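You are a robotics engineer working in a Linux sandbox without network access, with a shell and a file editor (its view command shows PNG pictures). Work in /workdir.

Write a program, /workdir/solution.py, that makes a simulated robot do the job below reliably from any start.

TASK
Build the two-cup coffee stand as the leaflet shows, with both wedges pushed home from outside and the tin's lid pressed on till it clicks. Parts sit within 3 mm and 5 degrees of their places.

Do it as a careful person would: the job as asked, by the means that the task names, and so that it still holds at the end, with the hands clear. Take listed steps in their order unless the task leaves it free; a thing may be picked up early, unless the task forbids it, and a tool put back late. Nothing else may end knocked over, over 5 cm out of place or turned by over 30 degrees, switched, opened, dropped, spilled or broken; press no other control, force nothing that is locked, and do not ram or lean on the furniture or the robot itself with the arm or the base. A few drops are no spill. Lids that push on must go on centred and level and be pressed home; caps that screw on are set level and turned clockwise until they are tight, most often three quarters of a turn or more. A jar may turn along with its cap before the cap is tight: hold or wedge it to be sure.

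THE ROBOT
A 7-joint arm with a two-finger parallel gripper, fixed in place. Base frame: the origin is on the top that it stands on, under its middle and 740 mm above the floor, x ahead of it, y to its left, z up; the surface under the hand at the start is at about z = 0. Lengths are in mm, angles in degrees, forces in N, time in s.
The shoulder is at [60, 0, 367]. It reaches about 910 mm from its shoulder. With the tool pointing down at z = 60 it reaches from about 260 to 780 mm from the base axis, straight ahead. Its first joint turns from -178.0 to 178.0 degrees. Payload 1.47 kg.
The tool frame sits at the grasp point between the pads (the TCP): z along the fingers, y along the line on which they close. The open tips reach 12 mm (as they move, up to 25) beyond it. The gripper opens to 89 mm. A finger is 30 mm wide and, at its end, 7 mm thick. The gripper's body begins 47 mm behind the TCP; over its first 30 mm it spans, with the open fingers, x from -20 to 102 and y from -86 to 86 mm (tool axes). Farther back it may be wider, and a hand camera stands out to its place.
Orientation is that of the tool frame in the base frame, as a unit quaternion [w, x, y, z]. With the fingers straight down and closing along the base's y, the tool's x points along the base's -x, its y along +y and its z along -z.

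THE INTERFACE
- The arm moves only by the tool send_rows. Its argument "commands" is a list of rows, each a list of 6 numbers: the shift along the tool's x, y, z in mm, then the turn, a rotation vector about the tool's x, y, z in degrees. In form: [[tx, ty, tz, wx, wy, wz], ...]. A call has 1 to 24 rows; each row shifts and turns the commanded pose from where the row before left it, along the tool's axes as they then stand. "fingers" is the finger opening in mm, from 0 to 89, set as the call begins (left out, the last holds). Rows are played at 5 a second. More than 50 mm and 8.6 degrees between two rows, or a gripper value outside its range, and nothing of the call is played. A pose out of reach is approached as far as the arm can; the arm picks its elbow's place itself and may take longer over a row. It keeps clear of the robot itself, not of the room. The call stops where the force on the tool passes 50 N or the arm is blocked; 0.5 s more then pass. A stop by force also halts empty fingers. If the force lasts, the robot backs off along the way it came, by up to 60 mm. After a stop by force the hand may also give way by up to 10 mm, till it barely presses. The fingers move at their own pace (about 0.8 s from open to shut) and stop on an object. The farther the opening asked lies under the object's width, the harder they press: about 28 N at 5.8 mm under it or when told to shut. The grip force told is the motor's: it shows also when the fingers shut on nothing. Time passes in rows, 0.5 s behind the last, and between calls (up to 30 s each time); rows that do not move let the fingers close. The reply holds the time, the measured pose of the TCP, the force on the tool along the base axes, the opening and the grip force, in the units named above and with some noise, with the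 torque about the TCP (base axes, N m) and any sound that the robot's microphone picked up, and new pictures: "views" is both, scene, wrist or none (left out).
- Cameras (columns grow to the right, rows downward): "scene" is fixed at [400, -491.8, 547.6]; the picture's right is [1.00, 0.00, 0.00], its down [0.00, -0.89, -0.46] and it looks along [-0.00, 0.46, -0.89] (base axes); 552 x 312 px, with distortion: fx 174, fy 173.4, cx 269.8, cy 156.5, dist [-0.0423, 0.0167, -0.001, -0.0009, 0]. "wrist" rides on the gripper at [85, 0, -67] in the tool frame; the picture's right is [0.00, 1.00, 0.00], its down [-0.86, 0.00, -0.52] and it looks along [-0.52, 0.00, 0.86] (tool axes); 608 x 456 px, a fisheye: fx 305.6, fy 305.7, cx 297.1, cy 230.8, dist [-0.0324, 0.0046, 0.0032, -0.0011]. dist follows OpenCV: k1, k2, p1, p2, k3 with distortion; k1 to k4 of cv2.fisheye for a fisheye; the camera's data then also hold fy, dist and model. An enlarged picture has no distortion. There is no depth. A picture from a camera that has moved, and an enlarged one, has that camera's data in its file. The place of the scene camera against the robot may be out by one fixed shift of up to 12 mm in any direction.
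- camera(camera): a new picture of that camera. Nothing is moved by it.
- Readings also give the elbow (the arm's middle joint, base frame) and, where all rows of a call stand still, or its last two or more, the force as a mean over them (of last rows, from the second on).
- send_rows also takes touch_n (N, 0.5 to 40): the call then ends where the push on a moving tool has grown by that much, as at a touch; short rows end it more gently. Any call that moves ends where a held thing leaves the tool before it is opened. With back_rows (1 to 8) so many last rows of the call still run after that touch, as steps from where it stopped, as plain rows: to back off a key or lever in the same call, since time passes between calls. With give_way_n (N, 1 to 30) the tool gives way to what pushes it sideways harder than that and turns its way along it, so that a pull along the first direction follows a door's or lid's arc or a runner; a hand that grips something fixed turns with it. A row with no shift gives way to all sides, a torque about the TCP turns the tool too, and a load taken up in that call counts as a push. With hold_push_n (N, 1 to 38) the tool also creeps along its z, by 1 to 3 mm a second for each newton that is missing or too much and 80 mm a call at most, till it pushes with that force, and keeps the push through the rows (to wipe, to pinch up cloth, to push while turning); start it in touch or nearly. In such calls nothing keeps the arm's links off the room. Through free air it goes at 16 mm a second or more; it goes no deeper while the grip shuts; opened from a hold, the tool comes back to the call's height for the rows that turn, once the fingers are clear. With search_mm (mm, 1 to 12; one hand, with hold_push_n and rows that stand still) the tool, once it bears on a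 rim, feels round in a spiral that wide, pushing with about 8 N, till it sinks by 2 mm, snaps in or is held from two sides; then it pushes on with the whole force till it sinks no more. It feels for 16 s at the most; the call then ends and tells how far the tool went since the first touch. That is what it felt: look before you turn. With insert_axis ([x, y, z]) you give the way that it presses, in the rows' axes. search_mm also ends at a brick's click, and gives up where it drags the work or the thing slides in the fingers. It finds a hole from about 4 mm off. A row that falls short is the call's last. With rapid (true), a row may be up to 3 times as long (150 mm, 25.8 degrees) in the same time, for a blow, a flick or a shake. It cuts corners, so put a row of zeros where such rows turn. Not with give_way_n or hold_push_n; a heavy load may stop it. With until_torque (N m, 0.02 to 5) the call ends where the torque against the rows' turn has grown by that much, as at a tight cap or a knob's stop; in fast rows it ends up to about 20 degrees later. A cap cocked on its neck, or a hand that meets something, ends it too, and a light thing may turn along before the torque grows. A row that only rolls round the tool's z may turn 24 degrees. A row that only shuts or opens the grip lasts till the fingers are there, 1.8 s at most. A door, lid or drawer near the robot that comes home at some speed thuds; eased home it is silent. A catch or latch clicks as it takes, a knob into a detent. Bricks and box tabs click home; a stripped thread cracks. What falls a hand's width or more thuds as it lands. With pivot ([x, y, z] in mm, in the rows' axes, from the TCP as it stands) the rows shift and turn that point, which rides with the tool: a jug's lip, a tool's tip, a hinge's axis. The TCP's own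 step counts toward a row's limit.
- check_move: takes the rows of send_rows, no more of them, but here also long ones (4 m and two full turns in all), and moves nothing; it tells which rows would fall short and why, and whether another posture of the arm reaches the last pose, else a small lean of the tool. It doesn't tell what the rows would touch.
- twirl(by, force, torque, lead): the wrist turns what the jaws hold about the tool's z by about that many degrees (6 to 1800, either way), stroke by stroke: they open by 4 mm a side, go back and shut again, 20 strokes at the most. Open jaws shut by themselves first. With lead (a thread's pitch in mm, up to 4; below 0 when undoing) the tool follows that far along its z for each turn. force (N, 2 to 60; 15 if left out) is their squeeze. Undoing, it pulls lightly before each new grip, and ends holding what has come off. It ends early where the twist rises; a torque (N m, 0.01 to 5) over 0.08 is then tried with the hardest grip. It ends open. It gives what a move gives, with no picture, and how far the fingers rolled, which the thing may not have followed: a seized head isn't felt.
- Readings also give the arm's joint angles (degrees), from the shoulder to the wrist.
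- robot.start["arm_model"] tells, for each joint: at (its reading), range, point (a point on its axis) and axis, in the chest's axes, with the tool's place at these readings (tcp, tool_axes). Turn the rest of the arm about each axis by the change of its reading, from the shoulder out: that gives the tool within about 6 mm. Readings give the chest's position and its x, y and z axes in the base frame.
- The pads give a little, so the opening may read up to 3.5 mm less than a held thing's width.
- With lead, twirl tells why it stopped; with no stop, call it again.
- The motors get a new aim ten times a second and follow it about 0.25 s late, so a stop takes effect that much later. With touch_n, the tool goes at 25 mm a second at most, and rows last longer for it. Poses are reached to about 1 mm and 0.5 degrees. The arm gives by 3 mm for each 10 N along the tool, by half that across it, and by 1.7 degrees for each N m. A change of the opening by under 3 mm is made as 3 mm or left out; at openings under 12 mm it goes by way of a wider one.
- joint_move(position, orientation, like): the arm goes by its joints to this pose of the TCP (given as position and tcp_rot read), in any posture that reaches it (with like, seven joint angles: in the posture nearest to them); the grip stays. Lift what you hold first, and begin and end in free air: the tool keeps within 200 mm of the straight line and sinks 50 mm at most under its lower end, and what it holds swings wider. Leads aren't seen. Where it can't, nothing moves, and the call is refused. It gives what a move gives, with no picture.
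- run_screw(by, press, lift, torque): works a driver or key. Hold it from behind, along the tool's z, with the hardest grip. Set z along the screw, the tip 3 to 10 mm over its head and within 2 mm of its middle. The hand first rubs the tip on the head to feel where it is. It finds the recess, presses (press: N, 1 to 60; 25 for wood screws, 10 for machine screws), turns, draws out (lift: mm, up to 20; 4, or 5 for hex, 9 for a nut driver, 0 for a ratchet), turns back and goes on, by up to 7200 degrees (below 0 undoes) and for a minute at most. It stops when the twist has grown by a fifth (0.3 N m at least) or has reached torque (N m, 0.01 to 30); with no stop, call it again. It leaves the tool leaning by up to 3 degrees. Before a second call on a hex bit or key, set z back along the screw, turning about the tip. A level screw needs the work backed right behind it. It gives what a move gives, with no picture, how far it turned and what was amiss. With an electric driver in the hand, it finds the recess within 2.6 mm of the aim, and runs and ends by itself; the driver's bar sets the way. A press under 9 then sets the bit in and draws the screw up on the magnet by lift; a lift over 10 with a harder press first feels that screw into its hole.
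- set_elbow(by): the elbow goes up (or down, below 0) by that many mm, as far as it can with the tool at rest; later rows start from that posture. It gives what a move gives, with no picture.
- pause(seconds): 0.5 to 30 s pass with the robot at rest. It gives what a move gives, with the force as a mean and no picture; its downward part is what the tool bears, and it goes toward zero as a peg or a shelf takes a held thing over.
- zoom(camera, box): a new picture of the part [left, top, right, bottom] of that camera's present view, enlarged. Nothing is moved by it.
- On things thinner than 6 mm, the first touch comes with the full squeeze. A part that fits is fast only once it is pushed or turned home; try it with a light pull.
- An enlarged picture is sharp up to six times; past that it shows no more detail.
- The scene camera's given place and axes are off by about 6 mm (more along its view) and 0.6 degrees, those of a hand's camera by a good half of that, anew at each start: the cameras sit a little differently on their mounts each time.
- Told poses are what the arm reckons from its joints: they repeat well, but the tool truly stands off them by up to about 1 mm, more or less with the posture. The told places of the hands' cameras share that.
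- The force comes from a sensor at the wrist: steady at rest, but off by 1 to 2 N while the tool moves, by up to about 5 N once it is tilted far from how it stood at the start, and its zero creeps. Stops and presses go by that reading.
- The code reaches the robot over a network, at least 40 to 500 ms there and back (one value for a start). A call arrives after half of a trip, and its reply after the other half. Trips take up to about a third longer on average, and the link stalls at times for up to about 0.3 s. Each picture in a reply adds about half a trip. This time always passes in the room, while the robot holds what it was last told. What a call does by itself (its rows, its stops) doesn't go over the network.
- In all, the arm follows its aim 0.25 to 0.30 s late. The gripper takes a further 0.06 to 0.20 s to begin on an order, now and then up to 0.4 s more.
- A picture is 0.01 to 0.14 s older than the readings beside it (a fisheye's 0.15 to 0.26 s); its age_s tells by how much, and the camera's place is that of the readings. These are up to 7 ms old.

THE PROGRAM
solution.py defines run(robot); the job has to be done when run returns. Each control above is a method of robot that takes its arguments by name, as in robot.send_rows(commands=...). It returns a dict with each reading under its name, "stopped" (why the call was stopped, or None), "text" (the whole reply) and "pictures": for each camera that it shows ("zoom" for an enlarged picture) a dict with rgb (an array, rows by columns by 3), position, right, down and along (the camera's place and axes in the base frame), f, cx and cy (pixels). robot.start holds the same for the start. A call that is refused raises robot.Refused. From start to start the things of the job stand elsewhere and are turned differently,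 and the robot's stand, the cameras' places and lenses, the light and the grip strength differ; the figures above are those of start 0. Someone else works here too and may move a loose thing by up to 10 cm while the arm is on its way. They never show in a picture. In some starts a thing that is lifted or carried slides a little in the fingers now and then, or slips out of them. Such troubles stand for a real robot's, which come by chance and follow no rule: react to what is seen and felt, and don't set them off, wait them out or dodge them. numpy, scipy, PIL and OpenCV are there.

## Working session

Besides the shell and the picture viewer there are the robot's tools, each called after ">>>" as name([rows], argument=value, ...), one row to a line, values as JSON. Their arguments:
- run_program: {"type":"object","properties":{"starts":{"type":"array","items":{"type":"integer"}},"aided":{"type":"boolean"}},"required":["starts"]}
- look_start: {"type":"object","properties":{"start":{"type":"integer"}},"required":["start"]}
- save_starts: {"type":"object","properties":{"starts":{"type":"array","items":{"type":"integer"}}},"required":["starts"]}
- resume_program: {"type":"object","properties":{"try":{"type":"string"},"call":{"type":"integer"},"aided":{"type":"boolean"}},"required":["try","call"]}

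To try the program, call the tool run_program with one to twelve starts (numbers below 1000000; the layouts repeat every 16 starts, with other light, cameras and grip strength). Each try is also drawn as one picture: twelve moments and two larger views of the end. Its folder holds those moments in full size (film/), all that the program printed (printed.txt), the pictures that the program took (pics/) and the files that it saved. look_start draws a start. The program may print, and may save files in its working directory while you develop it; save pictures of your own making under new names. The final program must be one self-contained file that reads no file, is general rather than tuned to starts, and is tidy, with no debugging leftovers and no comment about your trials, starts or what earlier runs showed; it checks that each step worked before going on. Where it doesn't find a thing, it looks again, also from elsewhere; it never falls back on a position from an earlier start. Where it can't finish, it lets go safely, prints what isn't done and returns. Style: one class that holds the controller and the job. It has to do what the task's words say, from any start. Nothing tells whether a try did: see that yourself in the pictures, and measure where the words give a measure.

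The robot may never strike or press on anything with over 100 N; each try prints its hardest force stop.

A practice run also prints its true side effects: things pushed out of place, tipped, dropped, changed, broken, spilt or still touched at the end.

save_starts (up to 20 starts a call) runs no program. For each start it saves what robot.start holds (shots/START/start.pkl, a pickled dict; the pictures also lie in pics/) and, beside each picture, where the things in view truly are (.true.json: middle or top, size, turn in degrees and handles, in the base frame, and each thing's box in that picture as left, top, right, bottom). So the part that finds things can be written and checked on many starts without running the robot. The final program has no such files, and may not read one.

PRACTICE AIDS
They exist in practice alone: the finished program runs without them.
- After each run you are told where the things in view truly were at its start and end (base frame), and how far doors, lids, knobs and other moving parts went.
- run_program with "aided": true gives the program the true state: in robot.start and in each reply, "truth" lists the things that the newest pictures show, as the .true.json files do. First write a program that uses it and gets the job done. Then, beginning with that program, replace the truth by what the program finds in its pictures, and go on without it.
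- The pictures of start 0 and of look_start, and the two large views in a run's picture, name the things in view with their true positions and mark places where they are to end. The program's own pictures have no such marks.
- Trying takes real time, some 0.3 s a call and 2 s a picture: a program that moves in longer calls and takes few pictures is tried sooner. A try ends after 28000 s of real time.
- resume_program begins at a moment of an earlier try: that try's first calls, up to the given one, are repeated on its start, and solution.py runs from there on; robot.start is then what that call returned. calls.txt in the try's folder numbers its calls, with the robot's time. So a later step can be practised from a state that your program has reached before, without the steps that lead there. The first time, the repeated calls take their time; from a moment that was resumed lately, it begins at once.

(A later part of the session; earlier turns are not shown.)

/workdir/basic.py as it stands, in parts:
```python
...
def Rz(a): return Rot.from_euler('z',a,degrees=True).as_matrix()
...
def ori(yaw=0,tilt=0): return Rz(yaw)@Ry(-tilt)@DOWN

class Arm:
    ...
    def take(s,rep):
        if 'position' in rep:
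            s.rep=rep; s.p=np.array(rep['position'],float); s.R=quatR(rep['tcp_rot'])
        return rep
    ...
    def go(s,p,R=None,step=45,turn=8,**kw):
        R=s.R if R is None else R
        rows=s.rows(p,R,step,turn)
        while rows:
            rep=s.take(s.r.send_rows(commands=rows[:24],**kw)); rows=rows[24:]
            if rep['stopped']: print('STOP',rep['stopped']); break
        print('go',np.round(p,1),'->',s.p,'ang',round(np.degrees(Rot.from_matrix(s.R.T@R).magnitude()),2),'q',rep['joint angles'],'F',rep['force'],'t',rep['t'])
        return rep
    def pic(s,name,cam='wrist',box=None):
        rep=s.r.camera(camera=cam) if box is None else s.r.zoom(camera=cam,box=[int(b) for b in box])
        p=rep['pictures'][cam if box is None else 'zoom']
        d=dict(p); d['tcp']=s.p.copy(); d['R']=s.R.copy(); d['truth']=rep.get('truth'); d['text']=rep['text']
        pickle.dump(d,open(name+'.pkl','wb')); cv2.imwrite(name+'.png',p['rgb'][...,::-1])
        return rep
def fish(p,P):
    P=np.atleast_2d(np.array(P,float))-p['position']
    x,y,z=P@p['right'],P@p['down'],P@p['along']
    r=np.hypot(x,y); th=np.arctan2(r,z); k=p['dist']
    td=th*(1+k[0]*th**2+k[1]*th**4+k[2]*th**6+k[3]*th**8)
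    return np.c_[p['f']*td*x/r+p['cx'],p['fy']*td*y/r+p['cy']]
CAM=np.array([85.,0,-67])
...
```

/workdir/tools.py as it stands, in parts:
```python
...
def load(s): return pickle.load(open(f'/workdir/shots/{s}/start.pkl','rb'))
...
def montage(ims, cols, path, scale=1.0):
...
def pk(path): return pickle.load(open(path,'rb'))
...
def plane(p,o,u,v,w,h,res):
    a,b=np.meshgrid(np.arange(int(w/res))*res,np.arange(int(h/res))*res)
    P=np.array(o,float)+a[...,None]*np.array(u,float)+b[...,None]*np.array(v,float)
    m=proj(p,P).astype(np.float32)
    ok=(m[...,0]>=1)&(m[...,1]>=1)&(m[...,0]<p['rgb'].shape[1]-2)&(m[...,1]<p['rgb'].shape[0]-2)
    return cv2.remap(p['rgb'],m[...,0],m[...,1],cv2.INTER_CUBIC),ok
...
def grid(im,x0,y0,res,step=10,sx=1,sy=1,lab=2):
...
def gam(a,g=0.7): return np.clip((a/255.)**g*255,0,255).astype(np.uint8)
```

View /workdir/tmp/s.png

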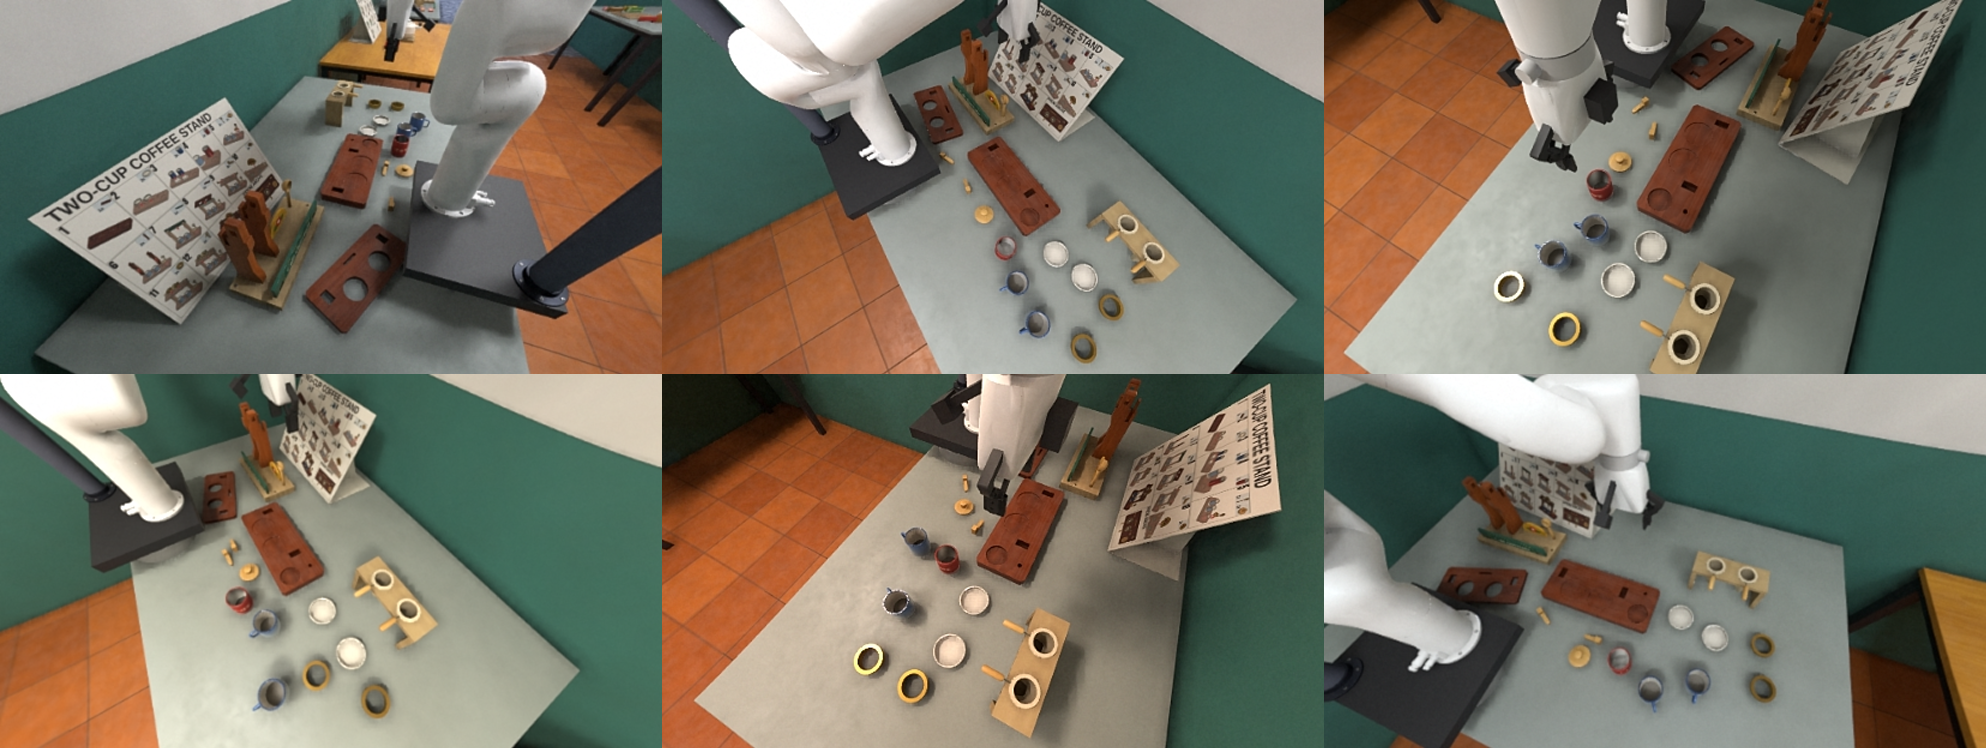

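```bash
cd /workdir; python3 -c "
from tools import *
ims=[]
for s,c in ((0,'wrist'),(13,'wrist'),(5,'scene'),(8,'scene'),(7,'scene'),(9,'scene')):
    p=load(s)['pictures'][c]
    im,_=plane(p,[-150,-250,100],[0,1,0],[1,0,0],500,420,0.8)
    ims.append(grid(gam(im),-250,-150,0.8,step=20,lab=2))
montage(ims,3,'tmp/a.png')
"
cat >> basic.py <<'EOF'
from scipy.optimize import least_squares
def fk(m,q):
    R=np.eye(3);t=np.zeros(3)
    for a,p,q0,qi in zip(m['axis'],m['point'],m['at'],q):
        a=np.array(a);p=np.array(p)
        r=Rot.from_rotvec(a/np.linalg.norm(a)*np.radians(qi-q0)).as_matrix()
        t=R@(p-r@p)+t;R=R@r
    return R@m['tcp']+t+[0,0,367],R@np.array(m['tool_axes']).T
def ik(m,p,R):
    rg=np.array(m['range']); az=np.degrees(np.arctan2(p[1],p[0]-60))
    def f(q):
        pp,RR=fk(m,q)
        lim=np.maximum(0,25-np.minimum(q-rg[:,0],rg[:,1]-q))
        return np.r_[(pp-p)*3,Rot.from_matrix(RR.T@R).as_rotvec()*1000,lim*0.3,q[2]*0.05,q[4]*0.01]
    best=None
    for j5 in (0,90,-90):
        for j7 in (-90,90):
            o=least_squares(f,[az,0,0,130,j5,40,j7],bounds=(rg[:,0]+2,rg[:,1]-2),max_nfev=60)
            if best is None or o.cost<best.cost: best=o
    return best.x,best.cost
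def quat(R):
    q=Rot.from_matrix(R).as_quat(); return [float(q[3]),float(q[0]),float(q[1]),float(q[2])]
def jm(a,p,R):
    q,c=ik(a.r.start['arm_model'],np.array(p,float),R)
    try: rep=a.take(a.r.joint_move(position=[float(v) for v in p],orientation=quat(R),like=[float(v) for v in q]))
    except a.r.Refused as e: print('REFUSED',np.round(p),np.round(q),e); return
    print('jm',np.round(p,1),np.round(q),round(c,1),'->',a.p,'ang',round(np.degrees(Rot.from_matrix(a.R.T@R).magnitude()),2),rep['joint angles'],rep['t'],rep['stopped'])
    return rep
def shots(a,name,targets):
    a.take(a.r.pause(seconds=0.5))
    rep=a.pic(name); w=rep['pictures']['wrist']
    for i,(TT,h) in enumerate(targets):
        TT=np.array(TT,float)
        u,v=fish(w,TT)[0]; hp=h/np.linalg.norm(TT-w['position'])*305
        try: a.pic(f'{name}_z{i}',box=[max(0,u-hp),max(0,v-hp),min(607,u+hp),min(455,v+hp)])
        except Exception as e: print(e)
def view2(a,name,T,dist,yaw,elev,off,targets,hi=330):
    T=np.array(T,float)
    d=Rz(yaw)@np.array([np.cos(np.radians(elev)),0,-np.sin(np.radians(elev))])
    R=ori(yaw,90-elev-31.1+off); p=T-d*dist-R@CAM
    if a.p[2]<hi-5: a.go([a.p[0],a.p[1],hi])
    if jm(a,[p[0],p[1],max(hi,p[2])],R) is None: return
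    if p[2]<hi: a.go(p,R)
    shots(a,name,[(T,t) if np.isscalar(t) else t for t in targets])
EOF
cat basic.py > solution.py; cat >> solution.py <<'EOF'
def run(robot):
    a=Arm(robot)
    B=[([317,y,24],85) for y in (-350,-250,-145)]
    view2(a,'b0',[317,-246,24],300,0,70,10,B)
    view2(a,'b1',[317,-246,24],300,90,75,10,B)
    view2(a,'b2',[317,-246,24],300,180,75,15,B)
    view2(a,'b3',[317,-246,24],300,250,70,10,B)
    view2(a,'b4',[317,-246,24],420,180,80,20,B)
    view2(a,'b5',[317,-246,24],240,180,45,-14,B)
    view2(a,'wedge1',[204,-253,12],200,180,45,-14,[35,([133,-265,14],40),([166,-117,12],35)])
    view2(a,'wedge2',[204,-253,12],170,90,60,0,[35,([133,-265,14],40),([166,-117,12],35)])
    view2(a,'tin1',[189,-415,31],250,170,40,-15,[50,([89,-437,31],55),([221,-531,31],55)])
    view2(a,'tin2',[189,-415,31],250,80,70,10,[50,([89,-437,31],55),([221,-531,31],55),([319,-499,8],50)])
    view2(a,'col1',[174,-677,10],200,-50,35,-15,[45,([359,-718,10],45)],hi=250)
    view2(a,'dish1',[319,-499,8],200,180,45,-15,[50,([320,-595,8],50),([221,-531,31],55),([174,-677,10],45)])
    view2(a,'sock1',[440,-585,100],270,-10,35,-15,[([433,-542,80],75),([433,-628,80],75)])
    view2(a,'sock2',[440,-585,120],220,-60,70,10,[([433,-542,120],65),([433,-628,120],65)])
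    view2(a,'sock3',[440,-542,120],200,170,70,10,[([433,-542,120],65),([433,-628,120],65)])
    U=[([440,130,195],45),([440,130,120],55),([440,130,40],45)]
    view2(a,'up1',[440,130,130],300,120,35,-15,U+[([448,-17,80],55),([445,55,42],55),([375,190,40],50)])
    view2(a,'up2',[440,195,130],300,265,35,-15,[([440,195,195],45),([440,195,120],55),([440,195,40],45)],hi=380)
    view2(a,'up3',[440,130,200],200,180,70,10,U+[([440,195,195],45),([448,-17,80],55),([445,55,42],55),([375,0,40],50),([375,190,40],50)],hi=380)
    TB=[([226+0.225*s,75+0.974*s,14],65) for s in (-85,0,85)]
    view2(a,'top1',[226,75,14],300,170,70,10,TB,hi=380)
    view2(a,'top2',[226,75,14],300,90,75,15,TB,hi=380)
    print(robot.check_move(commands=[[0,0,200,0,0,0],[0,0,100,0,0,0]]))
EOF
```

```text
(no output)
```

View /workdir/tmp/a.png

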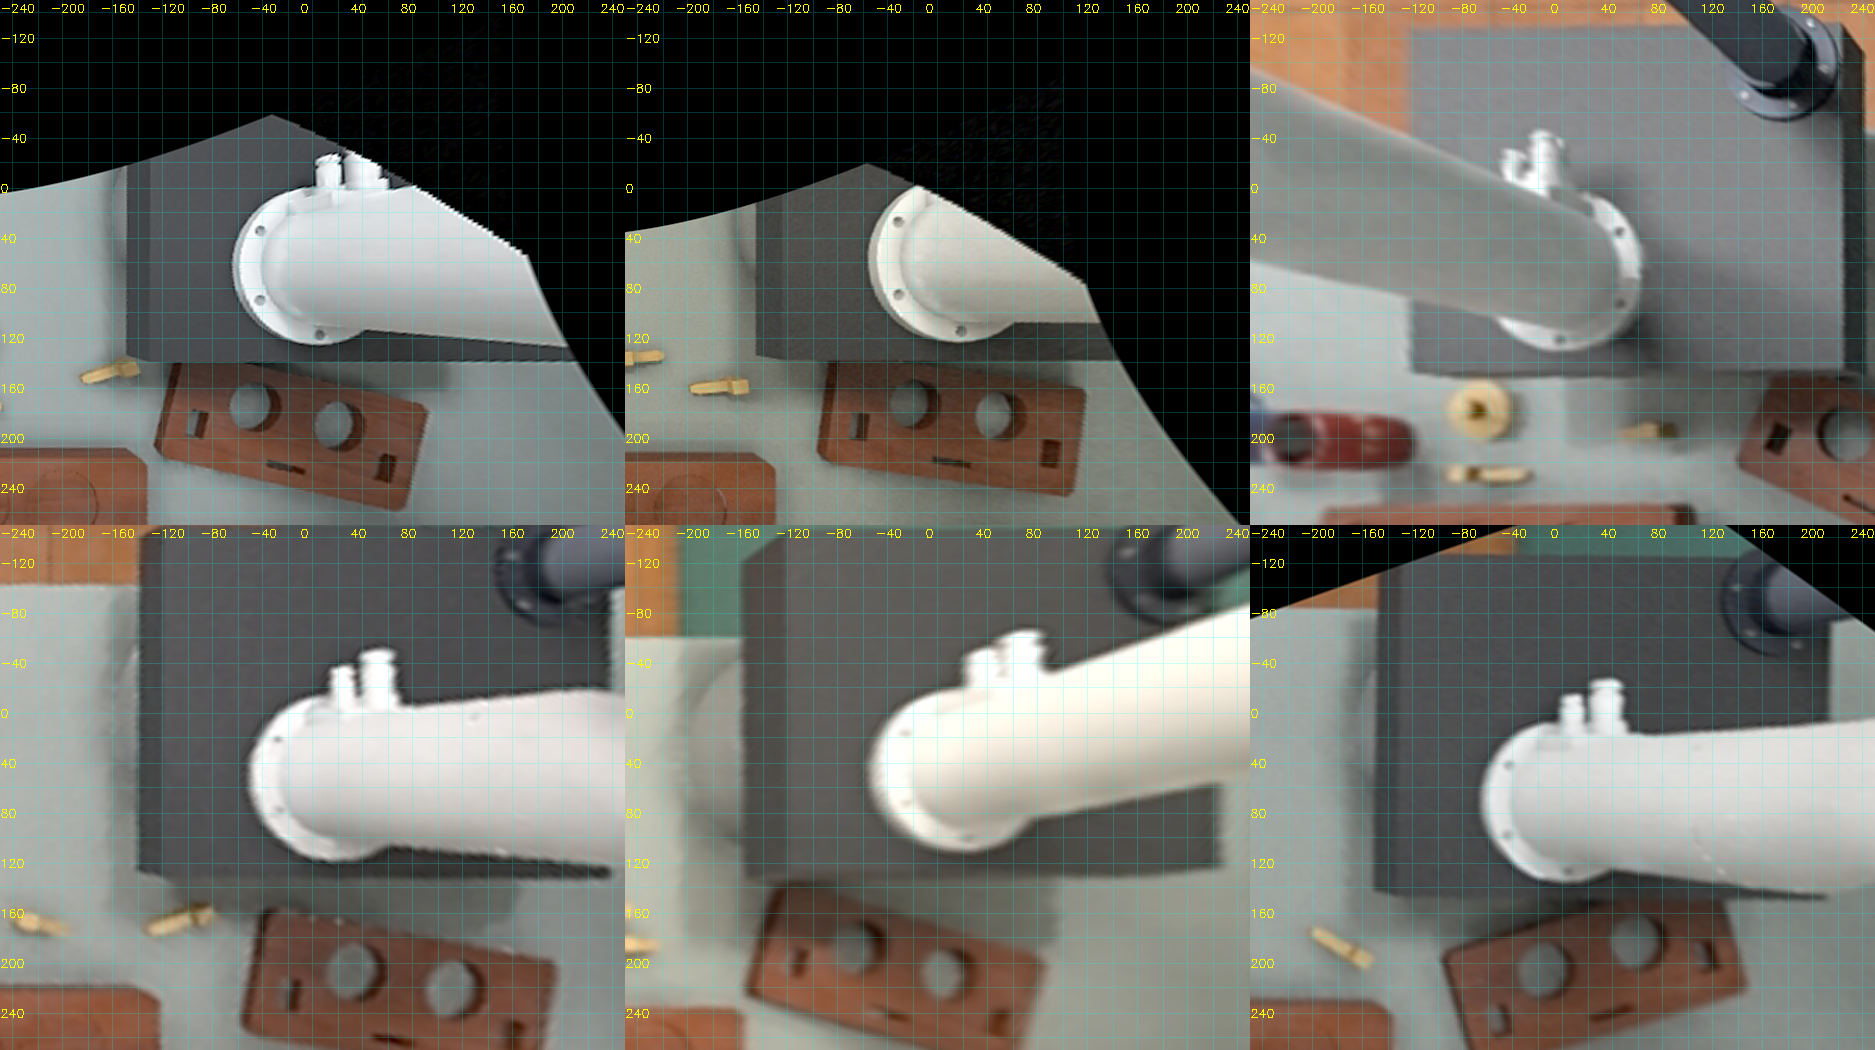

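>>> run_program(starts=[0], aided=true)

```text
start 0: the program ran to its end; ended at 150 s after 158 calls; force stops 0; side effects: none; picture: runs/006_start0/film.png
truly, at the start (base frame, mm): drip dish middle [319.0, -499.0, 8.0], turned -92.0 degrees; enamel cup middle [89.0, -437.0, 29.0], turned -98.0 degrees; stand upright middle [440.0, 195.0, 116.0], turned -90.0 degrees; locking wedge middle [166.0, -117.0, 12.0], turned -71.0 degrees; brass collar middle [174.0, -677.0, 11.0], turned -53.0 degrees; flannel coffee sock middle [433.0, -542.0, 72.0], turned -90.0 degrees; drip dish middle [320.0, -595.0, 8.0], turned -90.0 degrees; enamel cup middle [221.0, -531.0, 29.0], turned -107.0 degrees; stand upright middle [440.0, 130.0, 116.0], turned -90.0 degrees; locking wedge middle [204.0, -253.0, 12.0], turned 97.0 degrees; brass collar middle [359.0, -718.0, 11.0], turned -63.0 degrees; flannel coffee sock middle [433.0, -628.0, 72.0], turned -90.0 degrees; name rail middle [375.0, 95.0, 36.0], turned -90.0 degrees; stand top board middle [226.0, 75.0, 7.0], turned -103.0 degrees; painted crest middle [445.0, 55.0, 42.0], turned -90.0 degrees; wooden coffee scoop middle [448.0, -17.0, 62.0], turned -90.0 degrees
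truly, at the end (base frame, mm): drip dish middle [319.0, -499.0, 8.0], turned -92.0 degrees; enamel cup middle [89.0, -437.0, 29.0], turned -98.0 degrees; stand upright middle [440.0, 195.0, 116.0], turned -90.0 degrees; locking wedge middle [166.0, -117.0, 12.0], turned -71.0 degrees; flannel coffee sock middle [432.0, -539.0, 72.0], turned -98.0 degrees; drip dish middle [320.0, -595.0, 8.0], turned -90.0 degrees; enamel cup middle [221.0, -531.0, 29.0], turned -107.0 degrees; stand upright middle [440.0, 130.0, 116.0], turned -90.0 degrees; locking wedge middle [204.0, -253.0, 12.0], turned 97.0 degrees; flannel coffee sock middle [433.0, -628.0, 72.0], turned -90.0 degrees; name rail middle [375.0, 95.0, 36.0], turned -90.0 degrees; stand top board middle [226.0, 75.0, 7.0], turned -103.0 degrees; painted crest middle [445.0, 55.0, 42.0], turned -90.0 degrees; wooden coffee scoop middle [448.0, -17.0, 62.0], turned -90.0 degrees; small coffee tin middle [189.0, -415.0, 31.0], turned -79.0 degrees; coffee tin lid middle [133.0, -265.0, 14.0], turned -94.0 degrees
] 146.3 None
go [226.   81.1 235.2] -> [225.6  80.8 235.7] ang 0.2 q [24.5, -61.9, 3.4, 175.8, 2.0, 66.7, 115.2] F [-0.3, 0.0, 0.2] t 147.8
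{'stopped': None, 'text': 'every row is in reach', 'every row is in reach': '', 'truth': [{'name': 'drip dish', 'centre': [319.0, -499.0, 8.0], 'size': [70.0, 70.0, 15.0], 'yaw': -92.0, 'tilt': 0, 'foot_top_z': [0.0, 15.0]}, {'name': 'enamel cup', 'centre': [89.0, -437.0, 29.0], 'size': [56.0, 77.0, 58.0], 'yaw': -98.0, 'tilt': 0, 'foot_top_z': [0.0, 58.0]}, {'name': 'stand upright', 'centre': [440.0, 195.0, 116.0], 'size': [18.0, 58.0, 219.0], 'yaw': -90.0, 'tilt': 0, 'foot_top_z': [6.0, 225.0]}, {'name': 'locking wedge', 'centre': [166.0, -117.0, 12.0], 'size': [52.0, 14.0, 24.0], 'yaw': -71.0, 'tilt': 0, 'foot_top_z': [0.0, 24.0]}, {'name': 'flannel coffee sock', 'centre': [432.0, -539.0, 72.0], 'size': [54.0, 107.0, 106.0], 'yaw': -98.0, 'tilt': 0, 'foot_top_z': [19.0, 125.0]}, {'name': 'drip dish', 'centre': [320.0, -595.0, 8.0], 'size': [70.0, 70.0, 15.0], 'yaw': -90.0, 'tilt': 0, 'foot_top_z': [0.0, 15.0]}, {'name': 'enamel cup', 'centre': [221.0, -531.0, 29.0], 'size': [56.0, 77.0, 58.0], 'yaw': -107.0, 'tilt': 0, 'foot_top_z': [0.0, 58.0]}, {'name': 'stand upright', 'centre': [440.0, 130.0, 116.0], 'size': [18.0, 58.0, 219.0], 'yaw': -90.0, 'tilt': 0, 'foot_top_z': [6.0, 225.0]}, {'name': 'locking wedge', 'centre': [204.0, -253.0, 12.0], 'size': [52.0, 14.0, 24.0], 'yaw': 97.0, 'tilt': 0, 'foot_top_z': [0.0, 24.0]}, {'name': 'flannel coffee sock', 'centre': [433.0, -628.0, 72.0], 'size': [54.0, 107.0, 106.0], 'yaw': -90.0, 'tilt': 0, 'foot_top_z': [19.0, 125.0]}, {'name': 'name rail', 'centre': [375.0, 95.0, 36.0], 'size': [252.0, 8.0, 48.0], 'yaw': -90.0, 'tilt': 0, 'foot_top_z': [12.0, 60.0]}, {'name': 'stand top board', 'centre': [226.0, 75.0, 7.0], 'size': [260.0, 115.0, 14.0], 'yaw': -103.0, 'tilt': 0, 'foot_top_z': [0.0, 14.0]}, {'name': 'painted crest', 'centre':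 [445.0, 55.0, 42.0], 'size': [90.0, 6.0, 60.0], 'yaw': -90.0, 'tilt': 0, 'foot_top_z': [12.0, 72.0]}, {'name': 'wooden coffee scoop', 'centre': [448.0, -17.0, 62.0], 'size': [34.0, 17.0, 115.0], 'yaw': -90.0, 'tilt': 0, 'foot_top_z': [5.0, 120.0]}, {'name': 'small coffee tin', 'centre': [189.0, -415.0, 31.0], 'size': [54.0, 54.0, 62.0], 'yaw': -79.0, 'tilt': 0, 'foot_top_z': [0.0, 62.0]}, {'name': 'coffee tin lid', 'centre': [133.0, -265.0, 14.0], 'size': [54.0, 54.0, 28.0], 'yaw': -94.0, 'tilt': 0, 'foot_top_z': [0.0, 28.0]}], 'pictures': {}}
```

```bash
cd /workdir; grep -E '^(jm|REF|STOP)' runs/006_start0/printed.txt | cut -c1-190; python3 -c "
from tools import *
d='runs/006_start0/'
L=lambda n: pk(d+n+'.pkl')
montage([gam(L(n)['rgb'][::-1,::-1]) for n in 'wedge1_z0 wedge1_z1 wedge2_z0 tin1_z0 tin1_z1 col1_z0 dish1_z0 sock1_z0 sock2_z0 up1_z3 up3_z4 top1_z1'.split()],4,'tmp/b.png',0.8)
"
```

```text
jm [ 298.1 -246.   330. ] [-45. -24.   0. 140.  -1.  65. 135.] 0.0 -> [ 298.  -245.8  329.6] ang 0.2 [-45.7, -24.2, 0.3, 139.8, -0.8, 65.3, 135.0] 1.8 None
jm [ 317.  -246.2  330. ] [-41. -25.   0. 142.  -5.  60.  51.] 0.0 -> [ 317.4 -246.2  330. ] ang 0.22 [-40.5, -25.2, -0.6, 141.8, -5.5, 59.8, 51.5] 9.4 None
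jm [ 310.9 -246.   330. ] [-45. -24.  -0. 140.   1.  63. -45.] 0.0 -> [ 310.8 -246.3  329.6] ang 0.12 [-43.9, -23.6, -0.9, 139.7, 0.4, 63.2, -45.0] 17.2 None
jm [ 323.5 -228.2  330. ] [ -41.  -23.   -0.  139.    1.   65. -112.] 0.0 -> [ 324.  -228.2  329.8] ang 0.16 [-43.1, -23.3, 1.5, 139.2, 1.6, 64.4, -112.3] 24.1 None
jm [ 306.2 -246.   369. ] [-45. -26.  -0. 135.   1.  70. -46.] 0.0 -> [ 306.3 -246.1  369.6] ang 0.2 [-45.3, -25.9, -0.2, 134.9, 0.9, 70.1, -45.9] 31.4 None
jm [ 401.8 -246.   330. ] [-36.  -9.  -0. 126.   0.  63. -36.] 0.0 -> [ 402.2 -245.8  330.3] ang 0.19 [-36.9, -9.1, 1.2, 126.3, 0.3, 62.9, -35.8] 35.0 None
jm [ 260.5 -253.   330. ] [-52. -29.  -0. 144.   0.  65. -52.] 0.0 -> [ 259.9 -252.8  330. ] ang 0.27 [-49.7, -29.5, -1.9, 143.9, -0.7, 65.4, -51.0] 42.2 None
jm [ 204.  -254.3  330. ] [-60. -37.   0. 149.  -1.  67.  30.] 0.0 -> [ 204.  -254.6  330. ] ang 0.15 [-59.5, -36.9, -0.5, 149.0, -0.8, 67.0, 30.5] 51.0 None
jm [ 289.6 -432.7  330. ] [-61.   6.  -0. 109.  -3.  68. -49.] 0.0 -> [ 289.5 -432.6  330.1] ang 0.1 [-58.8, 5.6, -2.0, 109.3, -3.0, 67.6, -49.5] 59.8 None
jm [ 188.7 -416.8  330. ] [-73.  -7.   0. 124.  -1.  62.  28.] 0.0 -> [ 188.6 -416.8  329.2] ang 0.18 [-71.1, -7.1, -1.5, 124.6, -0.8, 61.5, 28.0] 68.1 None
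jm [ 129.3 -623.8  250. ] [-85.  29.   0.  92.   6.  51. 141.] 0.0 -> [ 129.  -624.2  249.4] ang 0.22 [-82.2, 29.4, -3.8, 91.9, 9.1, 52.0, 139.3] 76.4 None
jm [ 376.7 -499.   330. ] [-58.  23.   0.  86.   1.  70. -58.] 0.0 -> [ 376.8 -499.1  330.2] ang 0.17 [-57.3, 23.3, -0.9, 85.9, 1.5, 70.4, -58.5] 86.9 None
jm [ 315.1 -563.   330. ] [-68.  25.   0.  84.   8.  66. 119.] 0.0 -> [ 314.8 -563.1  330.2] ang 0.11 [-67.0, 25.4, -1.6, 84.1, 9.0, 66.1, 118.2] 97.8 None
REFUSED [ 444. -592.  330.] [ -62.   62.   22.   23.  -20.   96. -173.] it found no way there; nothing moved
jm [ 424.9 -539.3  330. ] [-56.  38.   0.  63.   1.  78. -46.] 0.0 -> [ 425.1 -539.8  330.2] ang 0.42 [-56.1, 38.0, -0.3, 63.0, 1.2, 78.3, -46.4] 107.5 None
jm [515.7  -1.1 330. ] [ -4.   1.   0. 115.   8.  70.  53.] 0.0 -> [515.7  -0.7 330.1] ang 0.13 [-13.0, 1.1, 9.5, 114.4, 7.7, 69.6, 53.5] 115.2 None
jm [453.2 345.8 380. ] [ 44.  15.  -0.  89.  -6.  83. -40.] 0.0 -> [453.2 346.4 380.3] ang 0.35 [43.0, 14.9, 1.3, 88.4, -6.4, 83.6, -39.9] 123.6 None
jm [424.7 130.  380. ] [ 20. -18.   0. 127.  -0.  70.  20.] 0.0 -> [424.8 129.5 380. ] ang 0.2 [21.5, -18.5, -1.6, 127.2, -0.9, 70.2, 20.3] 130.6 None
jm [244.6  71.7 380. ] [ 22. -60.   0. 152.  -1.  87.  32.] 0.0 -> [244.3  71.8 379.8] ang 0.28 [23.0, -60.2, -0.6, 152.0, -1.1, 87.0, 32.9] 138.3 None
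jm [226.   81.1 380. ] [ 27. -61.   0. 152.  -1.  90. 117.] 0.0 -> [225.8  81.4 379.7] ang 0.16 [24.1, -61.5, 2.0, 152.0, 0.7, 90.0, 115.1] 146.3 NoneTraceback (most recent call last):
  File "<string>", line 5, in <module>
    montage([gam(L(n)['rgb'][::-1,::-1]) for n in 'wedge1_z0 wedge1_z1 wedge2_z0 tin1_z0 tin1_z1 col1_z0 dish1_z0 sock1_z0 sock2_z0 up1_z3 up3_z4 top1_z1'.split()],4,'tmp/b.png',0.8)
                 ~^^^
  File "<string>", line 4, in <lambda>
    L=lambda n: pk(d+n+'.pkl')
                ~~^^^^^^^^^^^^
  File "/workdir/tools.py", line 14, in pk
    def pk(path): return pickle.load(open(path,'rb'))
                                     ~~~~^^^^^^^^^^^
FileNotFoundError: [Errno 2] No such file or directory: 'runs/006_start0/sock2_z0.pkl'
```

View /workdir/tmp/b.png

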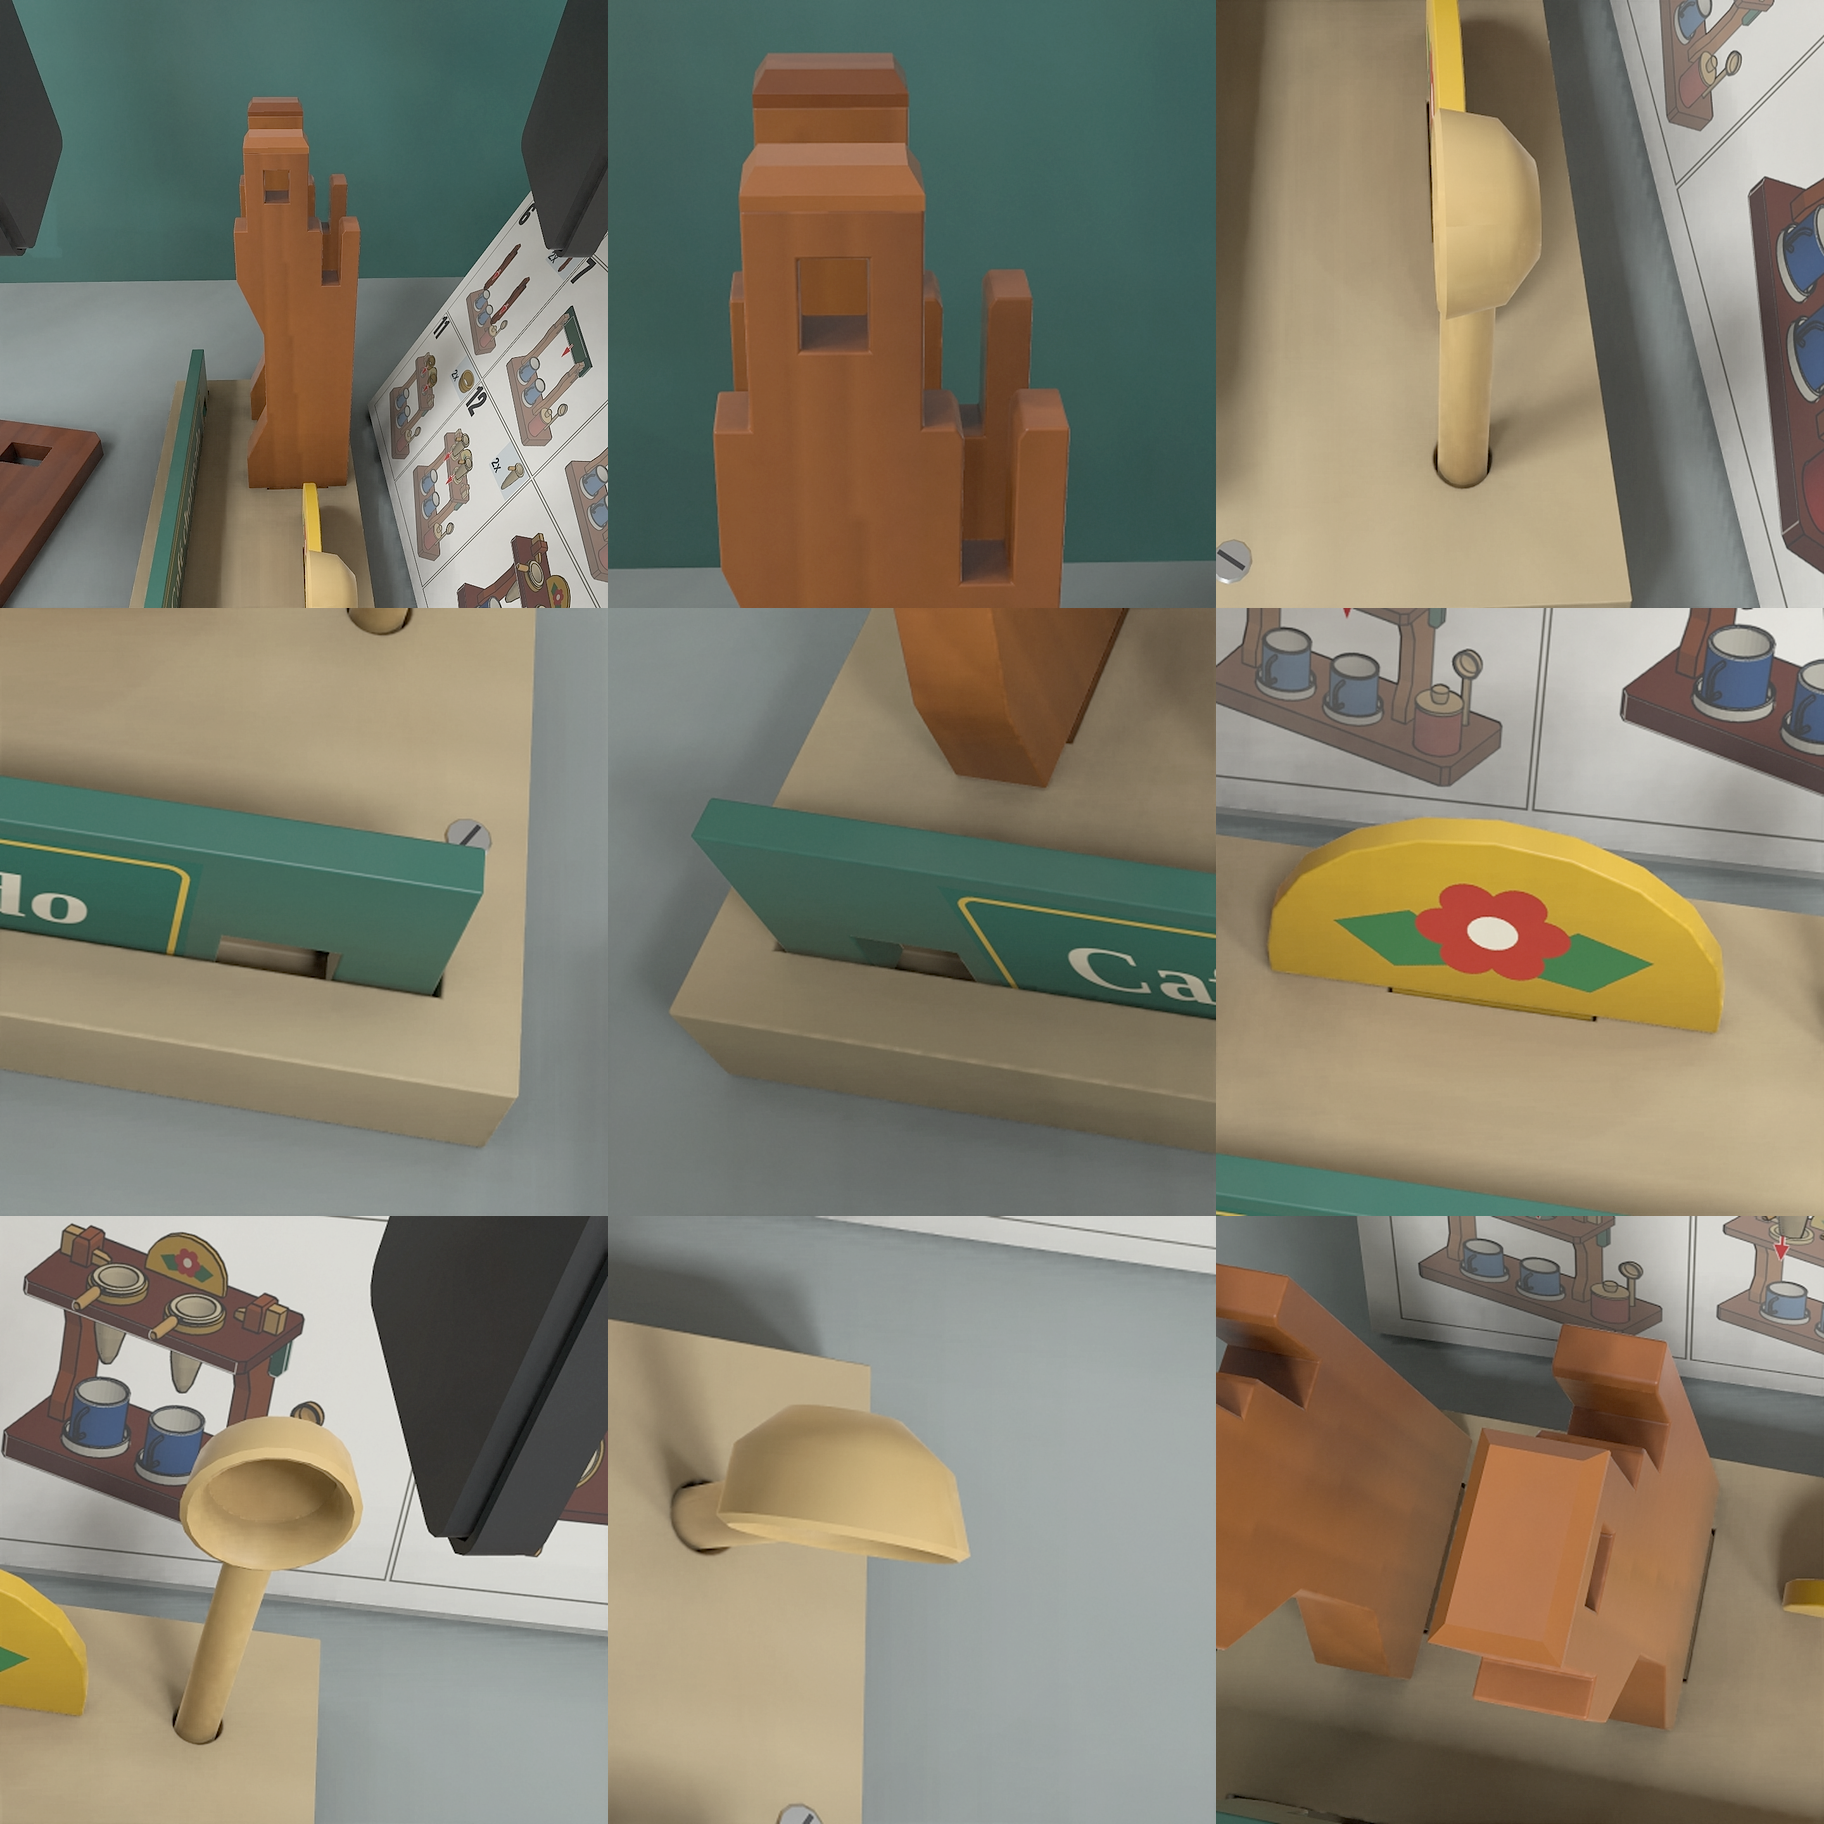

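```bash
cd /workdir; python3 -c "
from tools import *
d='runs/006_start0/'
L=lambda n: pk(d+n+'.pkl')
montage([gam(L(n)['rgb'][::-1,::-1]) for n in 'wedge1_z0 wedge1_z1 wedge2_z0 tin1_z0 tin1_z1 col1_z0 dish1_z0 sock1_z0 sock3_z0 up1_z3 up3_z4 top1_z1'.split()],4,'tmp/b.png',0.75)
"
```

```text
(no output)
```

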